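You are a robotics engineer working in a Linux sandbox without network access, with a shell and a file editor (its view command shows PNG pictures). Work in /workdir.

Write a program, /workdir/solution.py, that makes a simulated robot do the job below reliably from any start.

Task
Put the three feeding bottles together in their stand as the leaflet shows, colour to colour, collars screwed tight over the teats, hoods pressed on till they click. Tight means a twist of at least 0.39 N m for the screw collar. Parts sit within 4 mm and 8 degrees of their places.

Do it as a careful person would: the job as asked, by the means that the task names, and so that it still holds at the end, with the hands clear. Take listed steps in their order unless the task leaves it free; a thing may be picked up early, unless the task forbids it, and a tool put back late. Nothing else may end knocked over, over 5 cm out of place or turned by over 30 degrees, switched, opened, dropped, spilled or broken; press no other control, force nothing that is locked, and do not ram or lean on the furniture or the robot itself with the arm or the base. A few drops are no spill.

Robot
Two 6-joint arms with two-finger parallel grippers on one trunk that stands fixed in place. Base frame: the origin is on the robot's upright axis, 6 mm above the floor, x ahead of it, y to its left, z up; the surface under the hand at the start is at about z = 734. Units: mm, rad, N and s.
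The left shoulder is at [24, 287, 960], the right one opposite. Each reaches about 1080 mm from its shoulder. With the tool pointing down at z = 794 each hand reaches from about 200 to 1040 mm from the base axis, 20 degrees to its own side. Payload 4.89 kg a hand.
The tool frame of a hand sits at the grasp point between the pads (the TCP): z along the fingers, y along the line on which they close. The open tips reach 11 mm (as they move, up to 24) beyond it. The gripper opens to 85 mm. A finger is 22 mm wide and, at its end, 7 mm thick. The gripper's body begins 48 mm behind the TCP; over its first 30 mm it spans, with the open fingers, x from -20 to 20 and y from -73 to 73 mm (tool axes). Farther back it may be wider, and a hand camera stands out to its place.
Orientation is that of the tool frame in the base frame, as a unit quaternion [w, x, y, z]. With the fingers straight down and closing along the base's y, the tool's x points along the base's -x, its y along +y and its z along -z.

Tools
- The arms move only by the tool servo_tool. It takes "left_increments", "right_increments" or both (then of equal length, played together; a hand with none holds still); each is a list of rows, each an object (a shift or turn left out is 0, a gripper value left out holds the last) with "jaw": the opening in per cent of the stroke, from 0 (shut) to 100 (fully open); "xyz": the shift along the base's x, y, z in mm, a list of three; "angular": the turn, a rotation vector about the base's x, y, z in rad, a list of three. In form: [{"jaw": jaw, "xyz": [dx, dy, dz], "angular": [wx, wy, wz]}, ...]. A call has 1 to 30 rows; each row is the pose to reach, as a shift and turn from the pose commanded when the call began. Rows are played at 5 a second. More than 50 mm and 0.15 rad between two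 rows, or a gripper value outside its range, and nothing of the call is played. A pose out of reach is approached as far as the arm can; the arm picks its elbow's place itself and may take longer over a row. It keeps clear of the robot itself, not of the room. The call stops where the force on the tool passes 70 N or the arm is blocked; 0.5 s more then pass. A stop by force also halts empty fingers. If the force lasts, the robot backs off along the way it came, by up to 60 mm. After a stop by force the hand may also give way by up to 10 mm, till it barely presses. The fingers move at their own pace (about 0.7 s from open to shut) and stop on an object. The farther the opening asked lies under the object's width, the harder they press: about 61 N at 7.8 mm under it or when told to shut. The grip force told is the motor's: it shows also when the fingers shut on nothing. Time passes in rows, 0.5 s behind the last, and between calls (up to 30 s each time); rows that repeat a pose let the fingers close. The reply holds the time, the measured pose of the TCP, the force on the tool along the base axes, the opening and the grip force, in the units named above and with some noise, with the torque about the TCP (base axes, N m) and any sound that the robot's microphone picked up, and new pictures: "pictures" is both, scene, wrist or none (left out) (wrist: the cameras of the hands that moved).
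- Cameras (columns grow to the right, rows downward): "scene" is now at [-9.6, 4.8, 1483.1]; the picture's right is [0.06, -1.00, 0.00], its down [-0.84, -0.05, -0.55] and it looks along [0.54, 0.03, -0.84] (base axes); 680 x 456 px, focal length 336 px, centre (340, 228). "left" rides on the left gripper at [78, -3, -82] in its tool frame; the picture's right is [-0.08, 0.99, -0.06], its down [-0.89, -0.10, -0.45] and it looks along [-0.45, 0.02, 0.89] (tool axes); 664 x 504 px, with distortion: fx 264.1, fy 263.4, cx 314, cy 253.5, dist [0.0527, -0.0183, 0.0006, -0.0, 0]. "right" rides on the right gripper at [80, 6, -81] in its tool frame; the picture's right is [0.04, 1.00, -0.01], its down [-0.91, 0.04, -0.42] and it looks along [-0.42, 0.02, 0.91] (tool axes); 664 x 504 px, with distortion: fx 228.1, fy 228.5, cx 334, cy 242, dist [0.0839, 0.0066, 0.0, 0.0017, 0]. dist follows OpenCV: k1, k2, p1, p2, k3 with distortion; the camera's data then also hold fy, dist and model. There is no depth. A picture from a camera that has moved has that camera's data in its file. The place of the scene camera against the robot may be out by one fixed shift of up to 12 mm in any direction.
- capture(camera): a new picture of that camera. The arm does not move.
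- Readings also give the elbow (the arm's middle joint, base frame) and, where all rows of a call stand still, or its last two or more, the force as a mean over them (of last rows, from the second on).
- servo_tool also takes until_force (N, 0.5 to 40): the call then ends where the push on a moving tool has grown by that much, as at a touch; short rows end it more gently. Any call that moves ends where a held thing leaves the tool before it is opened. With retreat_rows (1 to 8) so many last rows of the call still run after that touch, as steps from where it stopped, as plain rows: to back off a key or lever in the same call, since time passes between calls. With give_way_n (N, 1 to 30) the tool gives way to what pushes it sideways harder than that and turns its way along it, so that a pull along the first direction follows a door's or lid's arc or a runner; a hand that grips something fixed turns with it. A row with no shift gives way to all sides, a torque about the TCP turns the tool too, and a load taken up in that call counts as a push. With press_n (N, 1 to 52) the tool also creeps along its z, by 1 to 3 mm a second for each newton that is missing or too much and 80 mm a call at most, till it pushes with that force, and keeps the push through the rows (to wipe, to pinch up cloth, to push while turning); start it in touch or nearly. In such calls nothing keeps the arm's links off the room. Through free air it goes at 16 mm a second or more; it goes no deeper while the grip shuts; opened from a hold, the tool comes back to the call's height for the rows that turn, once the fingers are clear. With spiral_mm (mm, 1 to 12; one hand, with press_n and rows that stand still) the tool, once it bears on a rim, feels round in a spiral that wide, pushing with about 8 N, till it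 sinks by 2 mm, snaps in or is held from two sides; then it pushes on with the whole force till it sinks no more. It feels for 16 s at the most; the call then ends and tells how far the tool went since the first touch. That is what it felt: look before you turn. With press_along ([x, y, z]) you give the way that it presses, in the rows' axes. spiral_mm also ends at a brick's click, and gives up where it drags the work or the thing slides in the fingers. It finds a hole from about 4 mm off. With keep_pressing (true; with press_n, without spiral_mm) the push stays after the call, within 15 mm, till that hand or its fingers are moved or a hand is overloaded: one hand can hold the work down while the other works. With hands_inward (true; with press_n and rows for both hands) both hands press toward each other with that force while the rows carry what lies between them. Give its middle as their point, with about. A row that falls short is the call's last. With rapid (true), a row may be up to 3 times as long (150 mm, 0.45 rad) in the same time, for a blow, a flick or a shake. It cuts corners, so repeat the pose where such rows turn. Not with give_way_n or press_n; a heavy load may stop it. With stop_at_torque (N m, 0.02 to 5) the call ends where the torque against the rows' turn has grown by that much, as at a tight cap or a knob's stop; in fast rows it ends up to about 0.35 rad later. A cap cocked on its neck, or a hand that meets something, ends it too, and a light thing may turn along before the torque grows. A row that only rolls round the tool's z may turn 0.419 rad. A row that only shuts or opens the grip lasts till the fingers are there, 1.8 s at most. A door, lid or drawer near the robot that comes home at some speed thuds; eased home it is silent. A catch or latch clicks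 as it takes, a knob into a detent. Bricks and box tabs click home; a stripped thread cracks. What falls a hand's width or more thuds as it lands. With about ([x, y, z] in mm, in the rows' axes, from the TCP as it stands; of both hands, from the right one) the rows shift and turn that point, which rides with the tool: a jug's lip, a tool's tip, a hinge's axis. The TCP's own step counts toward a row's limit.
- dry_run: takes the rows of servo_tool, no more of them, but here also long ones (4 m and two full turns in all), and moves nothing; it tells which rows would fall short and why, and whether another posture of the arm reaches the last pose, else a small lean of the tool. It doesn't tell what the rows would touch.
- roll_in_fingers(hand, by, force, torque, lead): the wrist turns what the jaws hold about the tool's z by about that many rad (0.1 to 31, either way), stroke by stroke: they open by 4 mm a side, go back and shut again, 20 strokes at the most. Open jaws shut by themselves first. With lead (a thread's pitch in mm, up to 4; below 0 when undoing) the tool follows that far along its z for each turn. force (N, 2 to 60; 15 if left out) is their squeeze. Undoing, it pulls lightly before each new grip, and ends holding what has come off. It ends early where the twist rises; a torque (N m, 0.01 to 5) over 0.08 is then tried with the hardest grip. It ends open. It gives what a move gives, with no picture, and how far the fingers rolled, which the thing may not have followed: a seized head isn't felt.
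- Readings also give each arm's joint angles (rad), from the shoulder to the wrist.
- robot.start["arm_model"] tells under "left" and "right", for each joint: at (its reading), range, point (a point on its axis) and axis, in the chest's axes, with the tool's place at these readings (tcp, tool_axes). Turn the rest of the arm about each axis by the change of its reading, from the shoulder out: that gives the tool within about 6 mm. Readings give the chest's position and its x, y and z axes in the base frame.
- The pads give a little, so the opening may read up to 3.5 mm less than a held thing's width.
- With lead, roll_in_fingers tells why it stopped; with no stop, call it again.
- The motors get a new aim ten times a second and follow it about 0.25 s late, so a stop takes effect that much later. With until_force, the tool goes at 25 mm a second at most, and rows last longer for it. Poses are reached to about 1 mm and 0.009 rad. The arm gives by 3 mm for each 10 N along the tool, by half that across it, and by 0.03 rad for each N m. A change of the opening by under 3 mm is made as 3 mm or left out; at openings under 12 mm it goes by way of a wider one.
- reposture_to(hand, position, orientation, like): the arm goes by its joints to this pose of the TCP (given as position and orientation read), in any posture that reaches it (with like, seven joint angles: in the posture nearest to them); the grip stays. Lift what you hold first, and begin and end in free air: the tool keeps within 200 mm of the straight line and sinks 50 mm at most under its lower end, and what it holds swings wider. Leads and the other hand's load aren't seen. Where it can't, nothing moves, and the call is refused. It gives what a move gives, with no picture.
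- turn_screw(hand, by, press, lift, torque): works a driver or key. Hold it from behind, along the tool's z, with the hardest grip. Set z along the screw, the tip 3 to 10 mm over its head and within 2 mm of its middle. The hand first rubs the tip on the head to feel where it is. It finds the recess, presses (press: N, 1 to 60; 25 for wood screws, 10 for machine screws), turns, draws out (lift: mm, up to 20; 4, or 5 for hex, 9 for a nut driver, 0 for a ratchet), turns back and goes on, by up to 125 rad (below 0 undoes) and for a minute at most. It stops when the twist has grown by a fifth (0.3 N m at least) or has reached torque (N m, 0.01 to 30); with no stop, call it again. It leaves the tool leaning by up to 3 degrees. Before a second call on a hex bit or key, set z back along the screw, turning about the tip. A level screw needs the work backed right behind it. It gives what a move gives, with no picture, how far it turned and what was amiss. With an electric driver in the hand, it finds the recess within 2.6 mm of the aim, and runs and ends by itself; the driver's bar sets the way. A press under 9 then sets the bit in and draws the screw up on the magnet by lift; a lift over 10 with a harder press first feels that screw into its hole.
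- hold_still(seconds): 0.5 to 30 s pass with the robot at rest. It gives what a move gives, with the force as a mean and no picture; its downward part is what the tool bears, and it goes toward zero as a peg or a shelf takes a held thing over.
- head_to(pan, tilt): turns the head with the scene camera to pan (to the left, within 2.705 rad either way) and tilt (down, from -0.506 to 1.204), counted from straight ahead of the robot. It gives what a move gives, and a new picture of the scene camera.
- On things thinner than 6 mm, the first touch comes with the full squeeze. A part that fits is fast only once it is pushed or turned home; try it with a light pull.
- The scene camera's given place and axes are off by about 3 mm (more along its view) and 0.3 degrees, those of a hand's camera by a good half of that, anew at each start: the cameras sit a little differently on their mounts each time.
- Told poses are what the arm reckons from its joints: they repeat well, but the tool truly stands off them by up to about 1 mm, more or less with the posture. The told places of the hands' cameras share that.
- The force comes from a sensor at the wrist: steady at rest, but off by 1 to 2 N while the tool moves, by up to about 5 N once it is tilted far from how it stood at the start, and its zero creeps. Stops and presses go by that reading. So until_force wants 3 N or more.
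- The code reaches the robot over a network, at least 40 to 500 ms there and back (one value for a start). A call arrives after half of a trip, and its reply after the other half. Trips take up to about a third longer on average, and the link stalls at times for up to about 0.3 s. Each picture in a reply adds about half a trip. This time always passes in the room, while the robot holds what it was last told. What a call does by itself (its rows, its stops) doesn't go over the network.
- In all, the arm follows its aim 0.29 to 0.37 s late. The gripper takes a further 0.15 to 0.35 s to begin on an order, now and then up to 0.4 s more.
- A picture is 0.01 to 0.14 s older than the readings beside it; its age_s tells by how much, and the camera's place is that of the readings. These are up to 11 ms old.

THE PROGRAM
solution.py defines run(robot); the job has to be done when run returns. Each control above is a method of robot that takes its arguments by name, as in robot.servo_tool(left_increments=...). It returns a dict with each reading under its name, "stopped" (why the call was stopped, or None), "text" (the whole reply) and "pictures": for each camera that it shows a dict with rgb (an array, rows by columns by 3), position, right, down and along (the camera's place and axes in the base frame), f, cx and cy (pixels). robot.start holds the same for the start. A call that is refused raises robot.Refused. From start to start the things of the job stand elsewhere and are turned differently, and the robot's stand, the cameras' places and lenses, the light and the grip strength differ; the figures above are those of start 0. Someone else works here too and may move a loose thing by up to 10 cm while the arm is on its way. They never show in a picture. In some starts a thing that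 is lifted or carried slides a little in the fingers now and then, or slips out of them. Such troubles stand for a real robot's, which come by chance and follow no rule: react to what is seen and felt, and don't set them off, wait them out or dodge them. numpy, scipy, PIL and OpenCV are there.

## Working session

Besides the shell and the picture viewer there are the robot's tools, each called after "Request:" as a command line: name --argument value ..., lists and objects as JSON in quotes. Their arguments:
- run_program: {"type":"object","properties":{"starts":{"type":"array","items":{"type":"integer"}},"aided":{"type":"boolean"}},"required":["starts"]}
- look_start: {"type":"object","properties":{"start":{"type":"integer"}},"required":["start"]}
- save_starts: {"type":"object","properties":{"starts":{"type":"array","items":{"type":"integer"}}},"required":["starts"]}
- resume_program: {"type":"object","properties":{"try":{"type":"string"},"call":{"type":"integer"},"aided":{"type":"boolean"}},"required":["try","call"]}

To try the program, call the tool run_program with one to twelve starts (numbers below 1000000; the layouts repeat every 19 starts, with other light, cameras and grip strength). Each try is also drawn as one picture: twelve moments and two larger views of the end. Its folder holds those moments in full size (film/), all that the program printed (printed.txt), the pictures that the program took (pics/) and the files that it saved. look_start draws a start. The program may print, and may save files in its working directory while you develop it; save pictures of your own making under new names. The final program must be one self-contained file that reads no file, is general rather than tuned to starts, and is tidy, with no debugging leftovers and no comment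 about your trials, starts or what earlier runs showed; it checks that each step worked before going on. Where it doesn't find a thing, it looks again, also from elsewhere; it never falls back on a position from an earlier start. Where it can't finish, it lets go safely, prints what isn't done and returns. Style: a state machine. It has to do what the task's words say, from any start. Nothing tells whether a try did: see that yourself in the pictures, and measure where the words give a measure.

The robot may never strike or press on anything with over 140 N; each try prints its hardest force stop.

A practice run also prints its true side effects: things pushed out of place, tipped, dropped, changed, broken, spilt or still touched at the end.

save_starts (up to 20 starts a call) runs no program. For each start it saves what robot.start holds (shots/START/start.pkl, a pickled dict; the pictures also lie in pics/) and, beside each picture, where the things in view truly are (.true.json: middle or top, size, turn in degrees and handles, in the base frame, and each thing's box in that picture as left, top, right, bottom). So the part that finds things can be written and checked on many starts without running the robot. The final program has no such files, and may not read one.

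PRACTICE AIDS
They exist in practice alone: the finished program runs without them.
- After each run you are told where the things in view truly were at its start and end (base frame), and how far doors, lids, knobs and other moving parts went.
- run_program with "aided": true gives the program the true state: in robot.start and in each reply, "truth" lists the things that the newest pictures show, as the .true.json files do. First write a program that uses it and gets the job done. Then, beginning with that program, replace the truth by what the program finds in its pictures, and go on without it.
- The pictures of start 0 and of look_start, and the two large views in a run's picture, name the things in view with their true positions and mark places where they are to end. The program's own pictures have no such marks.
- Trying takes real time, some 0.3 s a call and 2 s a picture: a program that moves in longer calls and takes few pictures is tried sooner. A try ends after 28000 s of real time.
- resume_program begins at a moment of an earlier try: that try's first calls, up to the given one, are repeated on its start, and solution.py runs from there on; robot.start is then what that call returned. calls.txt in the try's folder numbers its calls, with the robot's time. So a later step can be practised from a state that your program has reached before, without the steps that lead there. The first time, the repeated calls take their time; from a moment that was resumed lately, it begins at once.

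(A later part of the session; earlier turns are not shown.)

```bash
cd /workdir && cat src/27_leaflet* src/30_shape* src/35_part* src/40_arm*
```

```text
@dataclass
class Leaflet:
    """The card that leans back on the table: the middle of its front edge, the way it leans, and half its width."""
    foot: np.ndarray
    yaw: float
    half_width: float
    DEPTH, HEIGHT, LEAN = 230.0, 300.0, 0.5

    def to_local(self, points):
        return (points - self.foot) @ np.array([heading(self.yaw), heading(self.yaw + np.pi / 2), UP]).T

    def distance(self, points):
        back, aside, up = np.moveaxis(self.to_local(points), -1, 0)
        before = up * np.sin(self.LEAN) - back * np.cos(self.LEAN)
        profile = np.max([before, back - self.DEPTH, up - self.HEIGHT], axis=0)
        return box_distance(np.stack([profile, np.abs(aside) - self.half_width], axis=-1)) - 5


def find_leaflet(view, stand):
    """The leaflet, found by its bright front edge and corners against the table, or None."""
    cell, half = 6.0, np.array([222.0, 300.0])
    grid = level_grid(stand.foot + (200, 0, 0), half + (210, 360), cell)
    patch = level_grid(np.zeros(3), half, cell)
    table = usual_light(view, level_grid(stand.foot, (250, 400), 20.0))
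    plan = np.log(np.clip(view.sample(view.light, view.project(grid), table) / table, 1.0, 2.0))
    plan[stand.distance(grid) < 25] = 0.0
    best, leaflet = 0.5, None
    for half_width, yaw in product(np.arange(170, 241, 10.0), np.radians(np.arange(-36, 37, 3))):
        back, aside, _ = np.moveaxis(Leaflet(np.zeros(3), yaw, half_width).to_local(patch), -1, 0)
        beyond = np.abs(aside) - half_width
        match = correlate(plan, (back > 0) & (beyond < 0), (np.abs(back - 10) < 50) & (beyond < 50))
        if match.max() > best:
            row, column = np.unravel_index(match.argmax(), match.shape)
            foot = grid[row + patch.shape[0] // 2, column + patch.shape[1] // 2]
            best, leaflet = match.max(), Leaflet(foot, yaw, half_width)
    return leaflet


# ---------------------------------------------------------------- the parts

class Shape:
    """A body of revolution at scale 1.

    Its corners are (radius, height) pairs that run outwards along the foot, up the outside
    and back in. bands lists the faces that have the part's colour, if not all do.
    """

    def __init__(self, corners, bands=None):
        self.corners = np.array(corners, float)
        self.radius, self.height = self.corners.max(axis=0)
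        self.faces = np.diff(self.corners, axis=0)
        self.normals = unit(self.faces[:, ::-1] * [1, -1])
        self.levels = (self.normals * self.corners[:-1]).sum(axis=1)
        self.bands = np.arange(len(self.faces)) if bands is None else np.array(bands)
        rims = [(radius * out + height * UP, np.cross(UP, out)) for radius, height in self.corners[1:] if radius > 0
                for out in heading(np.linspace(0, 2 * np.pi, 8 + int(2 * radius), endpoint=False))]
        self.rims = np.array(rims)

    def face_seen(self, eye, points):
        """The face that the ray from the eye through each point meets first, or -1."""
        rays = unit(points - eye)[:, None, :]
        across, up = self.normals.T
        rest = self.levels - up * eye[2]
        square, mixed = (rays[..., :2] ** 2).sum(axis=-1), rays[..., :2] @ eye[:2]
        a = across ** 2 * square - (up * rays[..., 2]) ** 2 + 1e-12
        b = across ** 2 * mixed + up * rays[..., 2] * rest
        c = across ** 2 * (eye[:2] @ eye[:2]) - rest ** 2
        root = np.sqrt(np.maximum(b * b - a * c, 0))
        depth = np.stack([(-b - root) / a, (-b + root) / a])
        r = np.sqrt(np.abs(square * depth ** 2 + 2 * mixed * depth + eye[:2] @ eye[:2])) - self.corners[:-1, 0]
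        z = eye[2] + depth * rays[..., 2] - self.corners[:-1, 1]
        along = (r * self.faces[:, 0] + z * self.faces[:, 1]) / (self.faces ** 2).sum(axis=1)
        met = (depth > 0) & (np.abs(r * across + z * up) < 0.01) & (np.abs(along - 0.5) <= 0.5)
        depth = np.where(met, depth, np.inf).min(axis=0)
        return np.where(met.any(axis=(0, 2)), depth.argmin(axis=1), -1)

    def coloured(self, eye, points):
        return np.isin(self.face_seen(eye, points), self.bands)

    def edges(self, eye, width):
        """Points, tangents and outward normals where the colour ends, for at least this width on both sides."""
        candidates = [self.rims]
        for corner, face, (across, up), level in zip(self.corners, self.faces, self.normals, self.levels):
            grazing = (level - up * eye[2]) / (across * np.hypot(eye[0], eye[1]) + 1e-9)
            if abs(grazing) < 1:
                steps = corner + np.linspace(0, 1, 2 + int(np.linalg.norm(face) / 2.5))[1:-1, None] * face
                for out in heading(np.arctan2(eye[1], eye[0]) + np.arccos(grazing) * np.array([1, -1])):
                    points = steps @ [out, UP]
                    candidates.append(np.stack(np.broadcast_arrays(points, unit(face @ [out, UP])), axis=1))
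        points, tangents = np.concatenate(candidates).transpose(1, 0, 2)
        normals = unit(np.cross(tangents, points - eye))
        for step in (0.03, width):
            side = 1.0 * self.coloured(eye, points - step * normals) - self.coloured(eye, points + step * normals)
            points, tangents, normals = (v[side != 0] for v in (points, tangents, normals * side[:, None]))
        return points, tangents, normals


SHAPES = {
    "bottle": Shape([(0, 0), (27.0, 0), (27.3, 4.5), (27.2, 15.0), (27.3, 67.4), (27.5, 70.0), (23.1, 75.5),
                     (21.1, 78.0), (20.5, 95.0), (0, 95.0)], bands=(2, 4, 5)),
    "teat": Shape([(0, 0), (16.0, 0), (16.0, 5.6), (20.3, 5.6), (20.4, 8.3), (14.0, 8.3), (14.0, 21.0),
                   (6.4, 29.8), (4.8, 37.0), (6.0, 41.6), (3.5, 46.3), (0, 46.3)]),
    "collar": Shape([(22.0, 0), (27.0, 0), (27.1, 16.9), (23.1, 16.9), (23.1, 21.6), (21.6, 23.3), (18.6, 23.0),
                     (15.2, 15.5), (22.0, 15.0), (22.0, 0)]),
    "hood": Shape([(0, 0), (26.4, 0), (26.5, 30.0), (23.7, 39.8), (13.5, 46.4), (0, 46.4)]),
}


@dataclass(eq=False)
class Part:
    """A part and its pose: the middle of its foot, and its axis from the foot to the top."""
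    kind: str
    colour: str
    scale: float
    foot: np.ndarray
    axis: np.ndarray = field(default_factory=UP.copy)

    @property
    def shape(self):
        return SHAPES[self.kind]

    @property
    def radius(self):
        return self.scale * self.shape.radius

    @property
    def height(self):
        return self.scale * self.shape.height

    @property
    def middle(self):
        return self.foot + self.axis * self.height / 2

    @property
    def tilt(self):
        return float(np.arccos(np.clip(self.axis[2], -1, 1)))

    def extent(self, sign):
        """The height of its highest (1) or lowest (-1) point."""
        reach = self.shape.corners @ [np.sin(self.tilt), sign * self.axis[2]]
        return self.foot[2] + sign * self.scale * reach.max()

    def resting(self, place, axis=UP):
        """The same part with its middle over a place, lying on that place's level."""
        turned = replace(self, foot=place - axis * self.height / 2, axis=axis)
        return replace(turned, foot=turned.foot + (place[2] - turned.extent(-1)) * UP)

    def settled(self, level):
        """The same part once it is let go on a level: upright if it leans but little, else lying."""
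        tilts = np.radians(RESTING_TILTS[self.kind])
        tilt = 0.0 if self.tilt < 0.6 else tilts[np.abs(tilts - self.tilt).argmin()]
        axis = np.cos(tilt) * UP + np.sin(tilt) * unit(self.axis * [1, 1, 0])
        return self.resting(at_height(self.middle, level), axis)

    def axes(self):
        side = unit(np.cross(self.axis, np.eye(3)[np.abs(self.axis).argmin()]))
        return np.array([side, np.cross(self.axis, side), self.axis])

    def to_local(self, points):
        return (points - self.foot) @ self.axes().T / self.scale

    def distance(self, points):
        """How far the points are from the cylinder round the part."""
        along = (points - self.middle) @ self.axis
        across = np.sqrt(np.abs(((points - self.middle) ** 2).sum(axis=-1) - along ** 2))
        return box_distance(np.stack([across - self.radius, np.abs(along) - self.height / 2], axis=-1))

    def spheres(self):
        """Small spheres along the rims of that cylinder."""
        ring = (self.radius - 5) * heading(np.arange(8) * np.pi / 4) @ self.axes()
        centres = np.vstack([self.foot + height * self.axis + ring for height in (5, self.height - 5)])
        return np.column_stack([centres, np.full(len(centres), 6.0)])


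class PartModel:
    """A part's coloured outline. Parameters: a shift, and a turn about the pivot, in the given axes.

    squash is the share of its width, along the second of these axes, that a grip leaves it.
    Edges within core of its axis are left out, as where a teat fills a collar.
    """
    HALO = 0.7

    def __init__(self, part, axes=np.eye(3), pivot=None, squash=1.0, core=0.0):
        self.part, self.axes, self.core = part, axes, core
        self.pivot = part.middle if pivot is None else pivot
        self.squash = axes.T @ np.diag([1.0, squash, 1.0]) @ axes

    def turn(self, values):
        return Rotation.from_rotvec(values[3:] @ self.axes).as_matrix()

    def moved(self, values, points):
        return (points - self.pivot) @ self.squash @ self.turn(values).T + self.pivot + values[:3] @ self.axes

    def posed(self, values):
        return replace(self.part, foot=self.moved(values, self.part.foot), axis=self.turn(values) @ self.part.axis)

    def outlines(self, values, view):
        part, own = self.part, self.part.axes()
        eye = (view.position - self.pivot - values[:3] @ self.axes) @ self.turn(values) @ np.linalg.inv(self.squash)
        width = min(2.5 / view.pixels_per_mm(part.middle), 4.0)
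        points, tangents, outwards = part.shape.edges(part.to_local(eye + self.pivot), width)
        seen = np.hypot(points[:, 0], points[:, 1]) >= self.core
        points = part.foot + part.scale * points @ own
        seen &= ~view.hides(self.moved(values, points))
        return [Outline(part.colour, points[seen], tangents[seen] @ own, outwards[seen] @ own, 2.0)]

    def project(self, values, view, points):
        return view.project(self.moved(values, points))

    def fit(self, views, spread, reaches=(6, 4, 2, 2), start=np.zeros(6)):
        """The part as the pictures show it, and the share of its outline that fits."""
        values, share = fit_outlines(self, views, start, spread, reaches)
        return self.posed(values), share


def fit_upright(part, views, rise=0.0):
    """A part in the stand as the pictures show it, and the share of its outline that fits."""
    return PartModel(part, core=20.0 * (part.kind == "collar")).fit(views, (4, 4, rise, 0, 0, 0), (8, 5, 3, 2))


def compare(part, view, slack=0.0):
    """How like the picture the part is, at the best place within slack on its level, and the part there."""
    cell = 2.5
    sight = unit(part.middle - view.position)
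    across = unit(np.cross(sight, view.axes[1]))
    own, more = int((np.hypot(part.radius, part.height / 2) + 8) / cell), int(slack / cell)
    steps = cell * np.arange(-own - more, own + more + 1)
    grid = part.middle + np.stack(np.meshgrid(steps, steps), axis=-1) @ [across, np.cross(sight, across)]
    inner = grid[more:len(grid) - more, more:len(grid) - more]
    faces = part.shape.face_seen(part.to_local(view.position), part.to_local(inner).reshape(-1, 3))
    faces = faces.reshape(inner.shape[:2])
    seen = view.sees(inner)
    if seen[faces >= 0].sum() <= 0.7 * (faces >= 0).sum():
        return None, part
    window = cv2.dilate(np.uint8(faces >= 0), cv2.getStructuringElement(cv2.MORPH_ELLIPSE, (9, 9))) * seen
    pattern = cv2.GaussianBlur(np.float32(np.isin(faces, part.shape.bands)), (0, 0), 0.6)
    tint = cv2.GaussianBlur(view.sample(view.tint(part.colour), view.project(grid)), (0, 0), 0.5)
    match = correlate(tint, pattern, window)
    row, column = np.unravel_index(match.argmax(), match.shape)
    middle = view.on_level(view.project(grid[row + own, column + own]), part.middle[2])
    return float(match.max()), replace(part, foot=part.foot + middle - part.middle)


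def likeness(part, views):
    """How like the part is in the views that show it. The worst third may have it covered, and is left out."""
    scores = [compare(part, view)[0] for view in views if view.sees(part.middle)]
    scores = sorted(score for score in scores if score is not None)
    return float(np.mean(scores[len(scores) // 3:])) if len(scores) > 1 else 0.85 * sum(scores)


def resting_axes(kind):
    """The ways in which a part can lie, upright first, as one list of axes for each tilt."""
    return [[np.cos(tilt) * UP + np.sin(tilt) * heading(yaw)
             for yaw in np.linspace(0, 2 * np.pi, 12 if np.sin(tilt) > 0.1 else 1, endpoint=False)]
            for tilt in np.radians(RESTING_TILTS[kind])]


def poses_at(part, view, pixel, stand):
    """Rough poses of a part that could show at this pixel: the best for each height and tilt."""
    for height, axes in product(RESTING_HEIGHTS, resting_axes(part.kind)):
        level, tries = stand.foot[2] + stand.scale * height, []
        for axis in axes:
            middle = view.on_level(pixel, part.resting(level * UP, axis).middle[2])
            if height == 0 or stand.under(middle):
                tries.append(compare(part.resting(at_height(middle, level), axis), view, part.height / 2.5))
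        score, guess = max(tries, key=lambda one: one[0] or 0, default=(0, None))
        if (score or 0) > 0.55:
            yield guess


def sightings(wanted, views, stand, fitted):
    """Parts like the wanted ones, other than the fitted ones, with their likeness, the likeliest first."""
    table = stand.foot[2]
    blobs = [(view, colour, pixel) for view in views for colour in HUES
             if any(part.colour == colour for part in wanted) for pixel in view.blobs(colour, table + 25)]
    blobs.sort(key=lambda blob: abs(level_distance(blob[0].on_level(blob[2], table), blob[0].position) - 120))
    found = []
    for view, colour, pixel in blobs:
        ray = np.linspace(view.on_level(pixel, table), view.on_level(pixel, table + 160), 40)
        sure = [part for score, part in found if score > 0.87]
        met = [part for part in sure + fitted if part.colour == colour and part.distance(ray).min() < 2]
        if not on_table(ray[0]) or any(part in sure for part in met):
            continue
        kinds = {part.kind for part in wanted if part.colour == colour} - {part.kind for part in met}
        for kind in sorted(kinds):
            for guess in poses_at(Part(kind, colour, stand.scale, ray[0]), view, pixel, stand):
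                showing = [other for other in views if other.sees(guess.middle)]
                guess, _ = PartModel(guess).fit(showing, LEANING if stand.under(guess.middle) else RESTING, (6, 3, 2))
                found.append((likeness(guess, showing), guess))
    return sorted((one for one in found if one[0] > 0.6), key=first, reverse=True)


def find_parts(wanted, views, stand, fitted):
    """The likeliest sighting of each wanted part, no two of them in one place, and whether all are sure."""
    missing, parts, least = [(part.kind, part.colour) for part in wanted], [], 1.0
    for score, part in sightings(wanted, views, stand, fitted):
        if (part.kind, part.colour) in missing and all(other.distance(part.middle) > 5 for other in parts):
            missing.remove((part.kind, part.colour))
            parts, least = parts + [part], score
    return parts, not missing and least > 0.8


def closest_pose(rough, views, stand):
    """The pose that fits close views of a part best, however it lies, or None if the last view doesn't bear it out."""
    guesses = [part for _, part in sightings([rough], views, stand, [])]
    fits = []
    for guess in [rough] + [part for part in guesses if level_distance(part.middle, rough.middle) < 35][:6]:
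        resting, share = PartModel(guess).fit(views, RESTING, (8, 4, 2, 2))
        fits.append((share + 0.1, resting))
        leaning, share = PartModel(resting).fit(views, LEANING, (8, 6, 4, 2, 2))
        fits.append((share, leaning))
    share, part = max(fits, key=first)
    if part.tilt < 0.1:
        part = replace(part, foot=part.middle - part.height / 2 * UP, axis=UP)
    return part if share > 0.5 and PartModel(part).fit(views[-1:], RESTING, (2,))[1] > 0.35 else None
# ---------------------------------------------------------------- moving an arm

class Arm:
    """One arm: its moves, its grip, its camera and the part that it carries.

    Rows count from the commanded pose, which differs from the measured one under load, so it is kept as aim.
    """

    def __init__(self, robot, side, readings):
        self.robot, self.side, self.readings = robot, side, readings
        self.linkage = Linkage(np.add(readings["arm_model"][side]["point"][0], readings["chest position"]))
        self.mount_error = np.zeros(6)
        self.aim = self.hand
        self.load = None
        self.heard_snap = self.leant = False

    def reading(self, name):
        return np.array(self.readings[f"{self.side}_{name}"], float)

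    @property
    def hand(self):
        axes = Rotation.from_quat(np.roll(self.reading("orientation"), -1)).as_matrix().T
        return Hand(self.reading("position"), axes, float(np.clip(self.reading("finger_gap"), 0, FULL_GAP)))

    @property
    def twist(self):
        """The torque on the tool about the upright."""
        return float(self.reading("torque")[2])

    def servo(self, rows, **options):
        """Play rows. Returns whether the call ended early. A move may be stopped only by a touch or twist asked for."""
        reply = self.robot.servo_tool(**{f"{self.side}_increments": rows}, **options)
        self.readings.update(reply)
        stopped, fell_short = reply["stopped"] or "", "out of reach" in reply["text"]
        self.keep_aim(rows[-1], stopped or fell_short or "press_n" in options)
        self.leant = "leant on" in reply["text"]
        sounds = [line for line in reply["text"].splitlines() if "heard" in line]
        self.heard_snap |= any("snap" in line or "click" in line for line in sounds)
        self.check_load()
        asked = options.keys() & {"until_force", "stop_at_torque", "press_n"} and "left the tool" not in stopped
        if stopped and not asked and "jaw" not in rows[0]:
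            raise Setback(f"the {self.side} arm {stopped}")
        return bool(stopped) or fell_short

    def check_load(self):
        """Raise a Setback if the load is gone, going by two readings."""
        if self.load is not None and not self.grips(self.load):
            self.readings.update(self.robot.hold_still(seconds=0.5))
            if not self.grips(self.load):
                self.load = None
                raise Setback("a part slipped out of the fingers")

    def keep_aim(self, row, cut_short):
        """Move the aim on by a call's last row. Where that isn't known to hold, the measured pose stands in."""
        turn = Rotation.from_rotvec(row.get("angular", np.zeros(3))).as_matrix()
        self.aim = Hand(self.aim.position + row.get("xyz", 0.0), self.aim.axes @ turn.T, self.hand.gap)
        free = "jaw" not in row and np.linalg.norm(self.reading("contact_force")) < 5
        if cut_short or free and np.linalg.norm(self.aim.position - self.hand.position) > 1.8:
            self.aim = self.hand

    def rows_to(self, poses):
        return [{"xyz": (pose.position - self.aim.position).tolist(),
                 "angular": Rotation.from_matrix(pose.axes.T @ self.aim.axes).as_rotvec().tolist()} for pose in poses]

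    def can_follow(self, poses):
        return "short" not in self.robot.dry_run(**{f"{self.side}_increments": self.rows_to(poses)})["text"]

    def follow(self, poses, **options):
        """Go through the poses in as few calls as may be. Returns whether a call ended early, which ends the move."""
        while poses:
            rows = list(takewhile(lambda row: np.linalg.norm(row["angular"]) < 2.9, self.rows_to(poses[:30])))
            if self.servo(rows, **options):
                return True
            poses = poses[len(rows):]
            if poses:
                poses = self.line(self.hand, poses[0]) + poses[1:]
        return False

    def line(self, start, goal, step=42.0):
        """Poses that lead straight to the goal, turning the way that the wrist's range allows."""
        begin, end = (np.array([*pose.position, self.linkage.unwound_yaw(pose), pose.pitch]) for pose in (start, goal))
        count = max(np.linalg.norm((end - begin)[:3]) / step, np.linalg.norm((end - begin)[3:]) / 0.135, 1)
        return [Hand.at(pose[:3], *pose[3:], goal.gap) for pose in np.linspace(begin, end, int(np.ceil(count)) + 1)[1:]]

    def move(self, goal, step=42.0, **options):
        return self.follow(self.line(self.hand, goal, step), **options)

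    def feel_to(self, goal, step=5.0):
        """Go slowly to the goal or to the first touch. Returns how much of the way is left."""
        self.move(goal, step, until_force=4.0 if step < 3 else 6.0)
        return float(np.linalg.norm(goal.position - self.hand.position))

    def press(self, force, rows, **options):
        self.servo([{"xyz": [0.0, 0.0, 0.0]}] * rows, press_n=force, press_along=[0.0, 0.0, -1.0], **options)

    def ease(self):
        """Take the push off whatever the tool bears on."""
        push = self.reading("contact_force")[2]
        if push > 5:
            self.servo([{"xyz": [0.0, 0.0, 0.3 * push]}])

    def grip(self, gap):
        rows = [{"jaw": float(np.clip(100 * gap / FULL_GAP, 0, 100))}]
        if all(self.servo(rows) for _ in range(3)):
            raise Setback(f"the {self.side} fingers keep being stopped")

    def grips(self, part):
        return self.reading("gripper_force") > 1.5 and self.hand.gap > 0.6 * part.radius

    def open_to(self, gap):
        self.load = None
        if abs(self.hand.gap - gap) > 2.5:
            self.grip(gap)

    def look(self):
        self.servo([{"xyz": [0.0, 0.0, 0.0]}], pictures="wrist")
        return View(self.readings["pictures"][self.side], self.hand, self.mount_error)

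    def within_reach(self, hand):
        """The pose, shifted on its level towards the middle of the arm's range as far as need be."""
        out = (hand.position - self.linkage.base) * [1, 1, 0]
        way = 550 * unit(out) - out
        shifted = (hand.shifted(share * way) for share in np.linspace(0, 1, 40))
        return next((pose for pose in shifted if self.linkage.slack(pose) >= 0), hand)

    def take_up(self, part):
        """Note a part as gripped. Pads that hold it by its sides have centred it between them."""
        self.load = load = in_hand(part, self.hand)
        if not crosswise(load):
            self.load = replace(load, foot=load.foot * [1, 0, 1], axis=unit(load.axis * [1, 0, 1]))

    def spheres(self, hand):
        load = [] if self.load is None else [carried(self.load, hand).spheres()]
        return np.vstack([self.linkage.spheres(hand), *load])
```

```bash
cd /workdir && cat src/45_grasp* src/50_bench*
```

```text
# ---------------------------------------------------------------- grasps

def in_hand(part, hand):
    """The part in the tool's frame."""
    return replace(part, foot=hand.to_local(part.foot), axis=hand.axes @ part.axis)


def carried(load, hand):
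    """A part given in the tool's frame, in the base frame."""
    return replace(load, foot=hand.to_base(load.foot), axis=load.axis @ hand.axes)


def fit_in_hand(load, view, way, amount, reaches):
    """The share of a load's outline that fits, and the load, from the guess that it has slid so much in this way.

    The rounded and shaded outline of a teat or a hood can only tell one way of sliding at a time.
    """
    hand, part = view.hand, carried(load, view.hand)
    squash = min(hand.gap / (29.2 * load.scale), 1.0) if load.kind == "teat" else 1.0
    spread = (way if load.kind in ("teat", "hood") else SLIDES.sum(axis=0)) + (0, 1, 0, 0, 0, 0)
    part, share = PartModel(part, hand.axes, part.foot, squash).fit([view], spread, reaches, amount * way)
    return share, in_hand(part, hand)


def seen_in_hand(load, view):
    """The load as it now sits in the fingers, or None if the picture does not tell."""
    fits = []
    for (way, doubt), amount in product(zip(SLIDES, (0.0, 0.08, 0.11)), (0.0, -1.3, 1.3, -2.6, 2.6)):
        share, seen = fit_in_hand(load, view, way, amount, (8, 5, 3, 2, 2))
        fits.append((share - doubt - 0.02 * abs(amount), seen, way))
    _, seen, way = max(fits, key=first)
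    share, seen = fit_in_hand(seen, view, way, 0.0, (4, 3, 2, 2))
    return seen if share > (0.3 if load.kind == "hood" else 0.4) else None


def has_slid(load, view):
    share, seen = fit_in_hand(load, view, SLIDES[0], 0.0, (6, 3, 2))
    return share < 0.25 or abs(seen.foot[0] - load.foot[0]) > 2 or abs(seen.foot[2] - load.foot[2]) > 3.5


def crosswise(load):
    return abs(load.axis[1]) > 0.5


def lengthwise(load):
    """Whether a load hangs along the fingers with its top towards the hand, as it must to be seated."""
    return load.axis[2] < -np.cos(0.3)


def upright_pitch(load):
    """The pitch of the hand at which its load is upright."""
    return float(np.arctan2(-load.axis[0], -load.axis[2]))


def delivering(load, foot, yaw, pitch=None):
    """The pose of the hand that brings its load's foot to a place, opened as for letting go."""
    hand = Hand.at(foot, yaw, upright_pitch(load) if pitch is None else pitch, open_gap(load))
    return hand.shifted(foot - carried(load, hand).foot)


def open_gap(part):
    return 2 * part.radius + 13


def end_grasp(part, yaw, pitch=0.0):
    """The grasp along a part's axis, or nearly so: a bottle by its neck, a teat just over its flange."""
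    height = {"bottle": 78 * part.scale + 8, "teat": 10 * part.scale + 9, "collar": 9.0, "hood": 14.0}[part.kind]
    hand = Hand.at(part.foot + height * part.axis, yaw, pitch, open_gap(part))
    return hand.shifted(FINGER_HALF_WIDTH * abs(hand.axes[0] @ part.axis) * part.axis - 14 * hand.axes[2])


def turning_grasp(collar, yaw):
    """The grasp for screwing a collar down to this place, high enough to clear the holding hand."""
    return end_grasp(collar, yaw).shifted(3 * UP)


def slanting_grasp(part, yaw, pitch):
    """A grasp at a slant to a part's axis, with the fingertips just clear of what the part rests on."""
    hand = Hand.at(part.foot, yaw, pitch, open_gap(part))
    height = {"bottle": 45 - 18 * part.axis @ hand.axes[2], "teat": 13.0, "collar": 9.0, "hood": 17.0}[part.kind]
    hand = hand.shifted(height * part.scale * part.axis)
    back = max(6.0, (part.extent(-1) + 2.0 - hand.lowest_tip(1.3 * part.radius)) / np.cos(pitch))
    return hand.shifted(-back * hand.axes[2])


def pinches(part, yaws):
    """Grips from straight above, deep or with the very tips, that only serve to get a part into the open."""
    for yaw, depth in product(yaws, (8.0, -2.0)):
        along = abs(part.axis @ heading(yaw + np.pi / 2))
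        width = 2 * part.radius * np.sqrt(max(1 - along ** 2, 0.0)) + part.height * along
        if width + 8 < FULL_GAP:
            yield Hand.at(part.middle + (finger_reach(width) - depth) * UP, yaw, gap=width + 8)


def setting_down_pitch(load):
    """The pitch at which to set a load down: upright if that can be, else on its side."""
    upright = 0.0 if crosswise(load) else upright_pitch(load)
    if abs(upright - np.clip(upright, *PITCH_RANGE)) > 0.4:
        upright -= np.sign(upright) * np.pi / 2
    return float(np.clip(upright, *PITCH_RANGE))


def grasps(part):
    """Ways to take a part, each with a cost for how far it is from setting the part upright with ease."""
    yaws = np.arange(0, 2 * np.pi, np.pi / 12)
    if part.tilt < 0.1:
        ways = [(end_grasp(part, yaw), 0.0) for yaw in yaws]
        for yaw, sign in product(yaws[::2], (1, -1)):
            ways += [(end_grasp(part, yaw, 0.22 * sign), 30.0), (slanting_grasp(part, yaw, 0.5 * sign), 120.0)]
        return ways
    lean = np.arctan2(part.axis[1], part.axis[0])
    ways = [(hand, 50.0) for hand in pinches(part, lean + yaws) if part.extent(1) < hand.position[2] + 35]
    if part.tilt < 0.6:
        return ways + [(end_grasp(part, lean, -part.tilt), 0.0), (end_grasp(part, lean + np.pi, part.tilt), 0.0)]
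    for yaw, pitch in product(yaws if part.tilt > 3.0 else (lean, lean + np.pi), np.linspace(*PITCH_RANGE, 15)):
        hand = slanting_grasp(part, yaw, pitch)
        load = in_hand(part, hand)
        final = setting_down_pitch(load)
        left = abs(upright_pitch(load) - final)
        ways.append((hand, 25 * left + 6 * (pitch + 0.2) ** 2 + 6 * (final + 0.2) ** 2))
    return ways
# ---------------------------------------------------------------- what is known, and plans

class Bench:
    """What is known of the things on the table, and which steps are done."""

    def __init__(self):
        self.stand = None
        self.leaflet = None
        self.loose = []
        self.area = None
        self.failed_poses = []
        self.progress = dict.fromkeys(COLOURS, 0)

    @property
    def table(self):
        return TABLE_GUESS if self.stand is None else self.stand.foot[2]

    def place(self, step, colour):
        """The part of a step, where that step leaves it."""
        kind = PART_OF.get(step, step)
        return Part(kind, "amber" if kind == "teat" else colour, self.stand.scale,
                    self.stand.well(colour, FOOT_HEIGHT[step]))

    def fitted(self, colours=COLOURS):
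        return [self.place(step, colour) for colour in colours for step in STEPS[:self.progress[colour]]]

    def filled(self):
        return [colour for colour in COLOURS if self.progress[colour]]

    def pending(self):
        return [(step, colour) for index, step in enumerate(STEPS) for colour in COLOURS
                if index >= self.progress[colour]]

    def wanted(self):
        return [self.place(step, colour) for step, colour in self.pending() if step in SHAPES]

    def things(self, but=None):
        """All obstacles, but for a part and whatever shares its place."""
        parts = [part for part in self.loose + self.fitted()
                 if but is None or level_distance(part.middle, but.middle) > 20]
        return parts + [thing for thing in (self.stand, self.leaflet) if thing is not None]

    def clearance(self, spheres, things):
        """The least room between spheres and things. All but the fingers must clear the table, too."""
        centres, radii = spheres[:, :3], spheres[:, 3]
        over_table = np.where(radii > 15, centres[:, 2] - self.table, np.inf)
        return float((np.min([over_table] + [thing.distance(centres) for thing in things], axis=0) - radii).min())

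    def failures(self, hand):
        """How often a hand has been stopped, or has shut on nothing, at about this pose."""
        return sum(np.linalg.norm(hand.position - pose.position) < 9 and abs(hand.axes[1] @ pose.axes[1]) > 0.9
                   for pose in self.failed_poses)

    def merit(self, arm, hand, things):
        """How good a pose is for its room and its reach."""
        slack = min(arm.linkage.slack(hand), arm.linkage.slack(hand.shifted(45 * UP)))
        if slack < 0:
            return -np.inf
        room = self.clearance(arm.linkage.spheres(hand), things)
        twist = abs(wrap(hand.yaw - arm.linkage.azimuth(hand)))
        return min(room, 20.0) + 3 * min(room - 3, 0.0) + min(slack, 50.0) / 5 - 2 * twist - 60 * self.failures(hand)

    def route(self, arm, goal, other):
        """Poses from where the hand is to the goal, or to the nearest roomy place over it.

        The hand turns only while it is about upright, or its camera could meet the forearm.
        """
        things, others = self.things(), other.spheres(other.hand)
        floor = max([part.extent(1) for part in self.loose], default=self.table) + 15
        line, heights = [arm.hand], []
        tilted = [hand for hand in (arm.hand, goal) if abs(hand.pitch) > 0.6 and abs(arm.hand.yaw - goal.yaw) > 0.3]
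        for hand in [Hand.at(hand.position, hand.yaw) for hand in tilted] + [goal]:
            line += arm.line(line[-1], replace(hand, gap=max(goal.gap, arm.hand.gap)))
        for hand in line:
            while hand.position[2] < self.table + 430:
                spheres = arm.spheres(arm.within_reach(hand))
                if min(self.clearance(spheres, things), gap_between(spheres, others)) > 20 \
                        and (spheres[:, 2] - spheres[:, 3]).min() > floor:
                    break
                hand = hand.shifted(8 * UP)
            heights.append(hand.position[2])
        heights[1:-1] = np.max([heights[:-2], heights[1:-1], heights[2:]], axis=0)
        heights = np.minimum(np.maximum.accumulate(heights), np.maximum.accumulate(heights[::-1])[::-1])
        poses = [arm.hand]
        for hand, z in zip(line, heights):
            poses += arm.line(poses[-1], arm.within_reach(replace(hand, position=at_height(hand.position, z))), 48.0)
        return poses[1:]

    def best_delivery(self, arm, load, place):
        """The merit and the pose with which an arm best brings its load to a place."""
        things = self.things(but=place)
        poses = [delivering(load, place.foot, yaw) for yaw in self.stand.yaw + np.arange(0, 2 * np.pi, np.pi / 8)]
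        return max(((self.merit(arm, pose, things), pose) for pose in poses), key=first)

    def best_grasp(self, arm, part):
        """The merit and the pose with which an arm best takes a part, and not the bottle that it may lie on."""
        things, ways = self.things(but=part), []
        rims = [bottle.extent(1) for bottle in self.fitted() if bottle.kind == "bottle" and part in self.loose
                and level_distance(bottle.foot, part.middle) < bottle.radius]
        for hand, cost in grasps(part):
            lift = max([0.0] + [rim + 1.5 - hand.lowest_tip(part.radius) for rim in rims])
            ways.append((self.merit(arm, hand.shifted(lift * UP), things) - cost - 8 * lift, hand.shifted(lift * UP)))
        return max(ways, key=first)

    def carry_merit(self, arm, part, place):
        """How well an arm can take a part and bring it to its place; much less if it has to hand it on."""
        delivery, _ = self.best_delivery(arm, in_hand(place, end_grasp(place, 0.0)), place)
        return self.best_grasp(arm, part)[0] + max(delivery, -40.0) * (1.0 if part.tilt < 0.6 else 0.05)

    def free_spots(self, near, takers, off_stand):
        """Free spots within the parts' area with their worth, the best first.

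        A good one is roomy, near a point, so far off the stand, and in a taker's reach.
        """
        spots = level_grid(self.stand.foot, (400, 600), 25.0).reshape(-1, 3)
        inside = np.array([cv2.pointPolygonTest(self.area, (x, y), True) for x, y, _ in spots.tolist()])
        room = np.min([thing.distance(spots + 10 * UP) for thing in self.things()]
                      + [np.linalg.norm((spots - pose.position)[:, :2], axis=1) for pose in self.failed_poses], axis=0)
        worth = (np.minimum(room, 85) + np.minimum(inside, 60) / 2 + np.minimum(self.stand.distance(spots), off_stand)
                 - np.linalg.norm(spots - near, axis=1) / 15) / 3
        free = (inside > -10) & (room > 42)
        return sorted(((value + 100 * any(reaches(taker, spot) for taker in takers), spot)
                       for value, spot in zip(worth[free], spots[free])), key=first, reverse=True)

    def setting_down(self, arm, takers, off_stand):
        """The pose in which an arm best sets its load down. One that won't stand must be easy to right next."""
        things, pitch, ways = self.things(), setting_down_pitch(arm.load), []
        for worth, spot in self.free_spots(arm.hand.position, takers, off_stand):
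            for yaw in np.arange(0, 2 * np.pi, np.pi / 6):
                hand = delivering(arm.load, spot, yaw, pitch)
                part = carried(arm.load, hand)
                hand = hand.shifted(part.resting(spot, part.axis).foot - part.foot)
                if np.isfinite(merit := self.merit(arm, hand, things)):
                    ways.append((merit + worth, hand))
            if len(ways) > 300:
                break
        if not ways:
            raise Setback("there is no room to set a part down")
        if carried(arm.load, ways[0][1]).tilt > 0.6:
            ways = [(merit + self.best_grasp(arm, carried(arm.load, hand).settled(self.table))[0], hand)
                    for merit, hand in sorted(ways, key=first, reverse=True)[:200:2]]
        return max(ways, key=first)[1]

    def screwing_plans(self, arms, colour, things):
        """Ways for one hand to hold a bottle from the side while the other turns its collar, the best first."""
        collar, plans = self.place("tighten", colour), []
        for holder, turner in (arms, arms[::-1]):
            middle = turner.linkage.azimuth(turning_grasp(collar, 0.0))
            turns = [turning_grasp(collar, yaw) for yaw in middle + np.arange(-2.8, 2.81, 0.2)]
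            if turner.linkage.slack(turns[len(turns) // 2].shifted(70 * UP)) < 0:
                continue
            turning = [turner.linkage.spheres(hand) for hand in turns]
            free = np.array([self.clearance(spheres, things) for spheres in turning])
            for yaw, (pitch, height) in product(self.stand.yaw + np.arange(0, 2 * np.pi, np.pi / 18), HOLDS):
                hold = Hand.at(self.stand.well(colour, height), yaw, np.radians(pitch), open_gap(collar))
                hold = hold.shifted(-10 * hold.axes[2])
                slack = min(holder.linkage.slack(hold), holder.linkage.slack(hold.shifted(140 * UP)))
                if slack < 0:
                    continue
                holding = holder.linkage.spheres(hold)
                room = self.clearance(holding[holding[:, 3] > 9], things)
                if room < 3:
                    continue
                between = np.minimum([gap_between(holding, spheres) for spheres in turning], free)
                strokes = [(2 * min(least.max(), 12.0) + 2 * steps, turns[least.argmax() + steps].yaw, 0.2 * steps)
                           for steps in (8, 6, 4) for least in [sliding_window_view(between, steps + 1).min(axis=1)]
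                           if least.max() > 3]
                if strokes:
                    merit, *stroke = max(strokes, key=first)
                    merit += min(room, 20.0) + min(slack, 60.0) / 6 - 30 * self.failures(hold)
                    plans.append((merit, ScrewingPlan(holder, hold, turner, *stroke)))
        return [plan for _, plan in sorted(plans, key=first, reverse=True)]


@dataclass
class ScrewingPlan:
    """Who holds the bottle and how, who turns, and from which yaw and how far each stroke goes."""
    holder: Arm
    hold: Hand
    turner: Arm
    yaw: float
    stroke: float


def reaches(arm, spot):
    """Whether an arm can work from above at a spot with some ease."""
    low = Hand.at(spot + 20 * UP, 0.0)
    low = low.turned(arm.linkage.azimuth(low))
    return min(arm.linkage.slack(low), arm.linkage.slack(low.shifted(190 * UP))) > 30
```

```bash
cd /workdir && sed -n 1,270p src/60_job.py
```

```text
# ---------------------------------------------------------------- the job

class State(Enum):
    FIND_STAND = auto()
    SURVEY = auto()
    CHOOSE = auto()
    PICK = auto()
    SET_DOWN = auto()
    SEAT = auto()
    HOLD = auto()
    MAKE_ROOM = auto()
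    TIGHTEN = auto()
    CLICK = auto()
    CENTRE = auto()
    RECOVER = auto()
    INSPECT = auto()
    END = auto()


class Job:
    """The state machine. Each state is a method that does its step, checks it and names the next state.

    A check that fails raises Setback, which leads to RECOVER: the hands come clear, the
    bench is looked over afresh, and the work goes on from what is seen.
    """
    MOST_VISITS = {State.FIND_STAND: 3, State.SURVEY: 14, State.PICK: 45, State.HOLD: 12, State.CLICK: 8,
                   State.CENTRE: 5, State.RECOVER: 16}

    def __init__(self, robot):
        self.robot = robot
        readings = dict(robot.start)
        self.arms = [Arm(robot, side, readings) for side in ("left", "right")]
        self.bench = Bench()
        self.step = self.colour = self.part = self.plan = None

    def run(self):
        state, visits = State.FIND_STAND, Counter()
        while state is not State.END and visits[state] < self.MOST_VISITS.get(state, 200):
            visits[state] += 1
            state = self.attempt(getattr(self, state.name.lower()))
        self.end()

    def attempt(self, action):
        """Do an action. Returns the state that it names, or RECOVER if it fails."""
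        try:
            return action()
        except (Setback, self.robot.Refused) as setback:
            print(f"{action.__name__}: {setback}")
            return State.RECOVER

    # ---- moves and looks that the states share

    def other(self, arm):
        return self.arms[arm is self.arms[0]]

    def travel(self, arm, goal):
        """Go to a pose, or as near over it as there is room. Returns whether the arm kept to its route."""
        poses = self.bench.route(arm, arm.within_reach(goal), self.other(arm))
        arm.follow(poses)
        return np.linalg.norm(poses[-1].position - arm.hand.position) < 12

    def park(self, arm):
        rest = Hand.at(at_height(arm.linkage.rest, self.bench.table + 320), 0.0, gap=arm.hand.gap)
        if level_distance(rest.position, arm.hand.position) > 40 or arm.hand.position[2] < rest.position[2] - 40:
            if not self.travel(arm, rest):
                raise Setback(f"the {arm.side} arm did not get out of the way")

    def look_over(self, arm, place):
        """A wide view from high up."""
        self.park(self.other(arm))
        self.travel(arm, Hand.at(at_height(place, self.bench.table + 290), 0.0, gap=arm.hand.gap))
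        return arm.look()

    def look_down(self, arm, point, yaw, ahead=58.0):
        """A close view of a point, with the fingers so far ahead of it."""
        self.travel(arm, Hand.at(point + ahead * heading(yaw) + 60 * UP, yaw, gap=arm.hand.gap))
        return arm.look()

    def let_go(self, arm, gap):
        """Open the fingers and draw them back."""
        arm.ease()
        arm.open_to(gap)
        arm.move(arm.hand.shifted(40 * unit(UP - arm.hand.axes[2])), step=14.0)

    def reach_down(self, arm, goal):
        """Go over a pose and down to it by feel."""
        arrived = self.travel(arm, goal) and (arm.feel_to(goal) < 4 or not arm.leant and arm.feel_to(goal) < 4)
        if not arrived or arm.leant:
            self.bench.failed_poses.append(goal)
            raise Setback(f"the {arm.side} hand was stopped on its way down")

    def handiest(self, part):
        """The arm that best works on a part from above, and its yaw for that."""
        ways = [(merit + 8 * (arm is self.arm), arm, grasp.yaw)
                for arm in self.arms for merit, grasp in [self.bench.best_grasp(arm, part)]]
        _, self.arm, yaw = max(ways, key=first)
        self.park(self.other(self.arm))
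        return self.arm, yaw

    def track_stand(self, view):
        bench = self.bench
        values, share = fit_outlines(StandModel(bench.filled()), [view], bench.stand.values(),
                                     [4, 4, 0, 0.03, 0], (9, 6, 3, 2))
        if share < 0.3:
            raise Setback("the stand is not where it was")
        bench.stand = Stand.of(values)

    @staticmethod
    def locate(part, views, rise=0.0):
        seen, share = fit_upright(part, views, rise)
        if share < 0.45:
            raise Setback(f"the {part.colour} {part.kind} is not where it should be")
        return seen

    def base_of(self, step, colour, view):
        """Where a step's part has to go, going by what it sits on."""
        place = self.bench.place(step, colour)
        feet = [self.locate(self.bench.place(below, colour), [view]).foot for below in CENTRED_ON[step]]
        return replace(place, foot=at_height(np.mean(feet or [place.foot], axis=0), place.foot[2]))

    # ---- finding things

    def find_stand(self):
        """Find the stand, and from it the table's height, the parts' scale and the cameras' errors."""
        self.bench.stand = None
        for arm in self.arms:
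            arm.move(replace(arm.hand, position=at_height(arm.hand.position, TABLE_GUESS + 330)))
            self.park(arm)
        for pan, tilt in ((0.0, 0.95), (0.4, 0.85), (-0.4, 0.85)):
            scene = View(self.robot.head_to(pan=pan, tilt=tilt)["pictures"]["scene"])
            for guess in stand_guesses(scene, np.array([620.0, 0.0, TABLE_GUESS]), (360, 500)):
                self.bench.stand, self.bench.leaflet = guess, find_leaflet(scene, guess)
                arms = sorted(self.arms, key=lambda arm: level_distance(arm.linkage.base, guess.foot))
                if self.calibrate(arms[0], rough=True) and self.calibrate(arms[1], rough=False):
                    return State.SURVEY
        self.bench.stand = None
        raise Setback("the stand is not in sight")

    def calibrate(self, arm, rough):
        """Look at the stand from five sides and fit it together with the camera's mount."""
        self.park(self.other(arm))
        stand, views = self.bench.stand, []
        middle = arm.linkage.azimuth(Hand.at(stand.foot, 0.0))
        for turn, ahead, height, pitch in ((0, 30, 200, 0), (-1.5, 30, 130, 0), (0, -70, 130, 0.5),
                                           (1.5, 30, 130, 0), (2.7, 30, 160, 0)):
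            self.travel(arm, Hand.at(stand.foot + ahead * heading(middle + turn) + height * UP, middle + turn, pitch))
            views.append(arm.look())
        if rough:
            stand = triangulate_stand(views, stand)
        spread = [10, 10, 10, 0.1, 0.05] if rough else [2, 2, 0.2, 0.01, 0.001]
        values, share = fit_outlines(StandModel(), views, [*stand.values(), *np.zeros(6)],
                                     spread + [2, 2, 3, 0.004, 0.004, 0.004], (8, 5, 3, 2, 2))
        if share > 0.6:
            self.bench.stand, arm.mount_error = Stand.of(values), values[5:]
        return share > 0.6

    def survey(self):
        """Find the loose parts, from further places for as long as one is missing or in doubt."""
        bench, views = self.bench, []
        for places in (((-20, 90), (130, 330), (-90, 310)), ((-200, 60), (-60, 540), (200, 540), (260, 130))):
            for arm in sorted(self.arms, key=lambda arm: level_distance(arm.hand.position, bench.stand.foot)):
                views += [self.look_over(arm, bench.stand.foot + (x, -y * arm.linkage.inwards, 0)) for x, y in places]
            bench.loose, sure = find_parts(bench.wanted(), views, bench.stand, bench.fitted())
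            if sure:
                break
        if bench.area is None:
            places = [thing.foot[:2] for thing in [*bench.loose, bench.stand]]
            bench.area = cv2.convexHull(np.float32(places))
        return State.CHOOSE

    def inspect(self):
        """See how far each bottle has truly got, and at the end whether it stands in the middle of its well."""
        bench, askew = self.bench, []
        self.find_stand_again()
        if self.arm.load is not None:
            self.set_down()
        for colour in COLOURS:
            arm, yaw = self.handiest(bench.place("hood", colour))
            view = self.look_down(arm, bench.stand.well(colour, 150.0), yaw)
            self.track_stand(view)
            bench.progress[colour], top = self.progress_seen(colour, view)
            if top is not None and level_distance(top.foot, bench.stand.well(colour)) > 2.5:
                askew.append(colour)
        if bench.pending():
            return State.SURVEY if bench.wanted() else State.CHOOSE
        self.colour = askew[0] if askew else None
        return State.CENTRE if askew else State.END

    def find_stand_again(self):
        """Look for the stand round where it was, from one place after another."""
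        bench = self.bench
        arm = self.arm if self.arm.load is not None else self.handiest(bench.place("hood", "blue"))[0]
        for x, y in ((30, 0), (-60, 120), (120, -120)):
            view = self.look_over(arm, bench.stand.foot + (x, y, 0))
            guesses = [bench.stand] + stand_guesses(view, bench.stand.foot, (160, 160), [bench.stand.scale])
            fits = [match_stand(view, guess, [20, 20, 0, 0.2, 0], bench.filled()) for guess in guesses]
            stand, share = max(fits, key=lambda fit: fit[1])
            if share > 0.3:
                bench.stand = stand
                return
        raise Setback("the stand is not in sight")

    def progress_seen(self, colour, view):
        """How many steps a view from above shows to be done in a well, and the uppermost part there.

        Where colour but no plain part shows on a bottle that had its teat, a stray part is taken to cover it.
        """
        believed = self.bench.progress[colour]
        for done in (5 if believed < 6 else 6, 3 if believed < 4 else 4, 2, 1):
            top, share = fit_upright(self.bench.place(STEPS[done - 1], colour), [view])
            if share > (0.5 if done == believed else 0.72):
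                return done, top
        pixels = view.project(self.bench.place("collar", colour).spheres()[:, :3])
        covered = sum(view.sample(view.tint(hue), pixels).mean() for hue in HUES) > 0.3
        return (min(believed, 4) if believed > 1 and covered else 0), None

    def choose(self):
        """Take the next step in the leaflet's order, with the part and the arm that suit it best.

        A part that has fallen on the stand comes first, as it is in the way.
        """
        bench = self.bench
        if not bench.pending():
            return State.INSPECT
        self.step, self.colour = bench.pending()[0]
        if self.step not in SHAPES:
            return State.HOLD if self.step == "tighten" else State.CLICK
        ways = [(bench.carry_merit(arm, part, place) + 4 * (arm is self.arm) + 200 * bench.stand.under(part.middle),
                 arm, part, colour)
                for step, colour in bench.pending() if step == self.step for place in [bench.place(step, colour)]
                for part in bench.loose if (part.kind, part.colour) == (place.kind, place.colour) for arm in self.arms]
        merit, *way = max(ways, key=first, default=(-np.inf,))
        if not np.isfinite(merit):
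            raise Setback(f"no {self.step} for the {self.colour} bottle is in sight and in reach")
        self.arm, self.part, self.colour = way
        return State.PICK

    # ---- handling parts

    def pick(self):
        arm, bench, rough = self.arm, self.bench, self.part
        self.park(self.other(arm))
        arm.open_to(open_gap(rough))
        part = self.examine(arm, rough)
        bench.loose[bench.loose.index(rough)] = part
        merit, grasp = bench.best_grasp(arm, part)
        if not np.isfinite(merit):
            return State.CHOOSE
        arm.open_to(grasp.gap)
        self.reach_down(arm, grasp)
        self.close_on(arm, part)
        bench.loose.remove(part)
        arm.move(arm.hand.shifted(25 * UP), step=13.0)
        place = bench.place(self.step, self.colour)
        direct = part.kind == self.step and part.tilt < 0.1 and lengthwise(arm.load)
        return State.SEAT if direct and bench.best_delivery(arm, arm.load, place)[0] > -20 else State.SET_DOWN

    def examine(self, arm, rough):
        """The exact pose of a loose part, from two close views, and from two more if it has tipped."""
        top, yaw = at_height(rough.middle, rough.extent(1)), self.bench.best_grasp(arm, rough)[1].yaw
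        views = [self.look_down(arm, top, yaw, ahead) for ahead in (58.0, -15.0)]
        part = closest_pose(rough, views, self.bench.stand)
        if part is not None and part.tilt > 0.1:
            top, middle = at_height(part.middle, part.extent(1)), arm.linkage.azimuth(arm.hand)
            views += [self.look_down(arm, top, middle + turn, -10.0) for turn in (-1.5, 1.5)]
            part = closest_pose(part, views, self.bench.stand)
        if part is None:
            raise Setback(f"the {rough.colour} {rough.kind} is not where it was")
        return part
```

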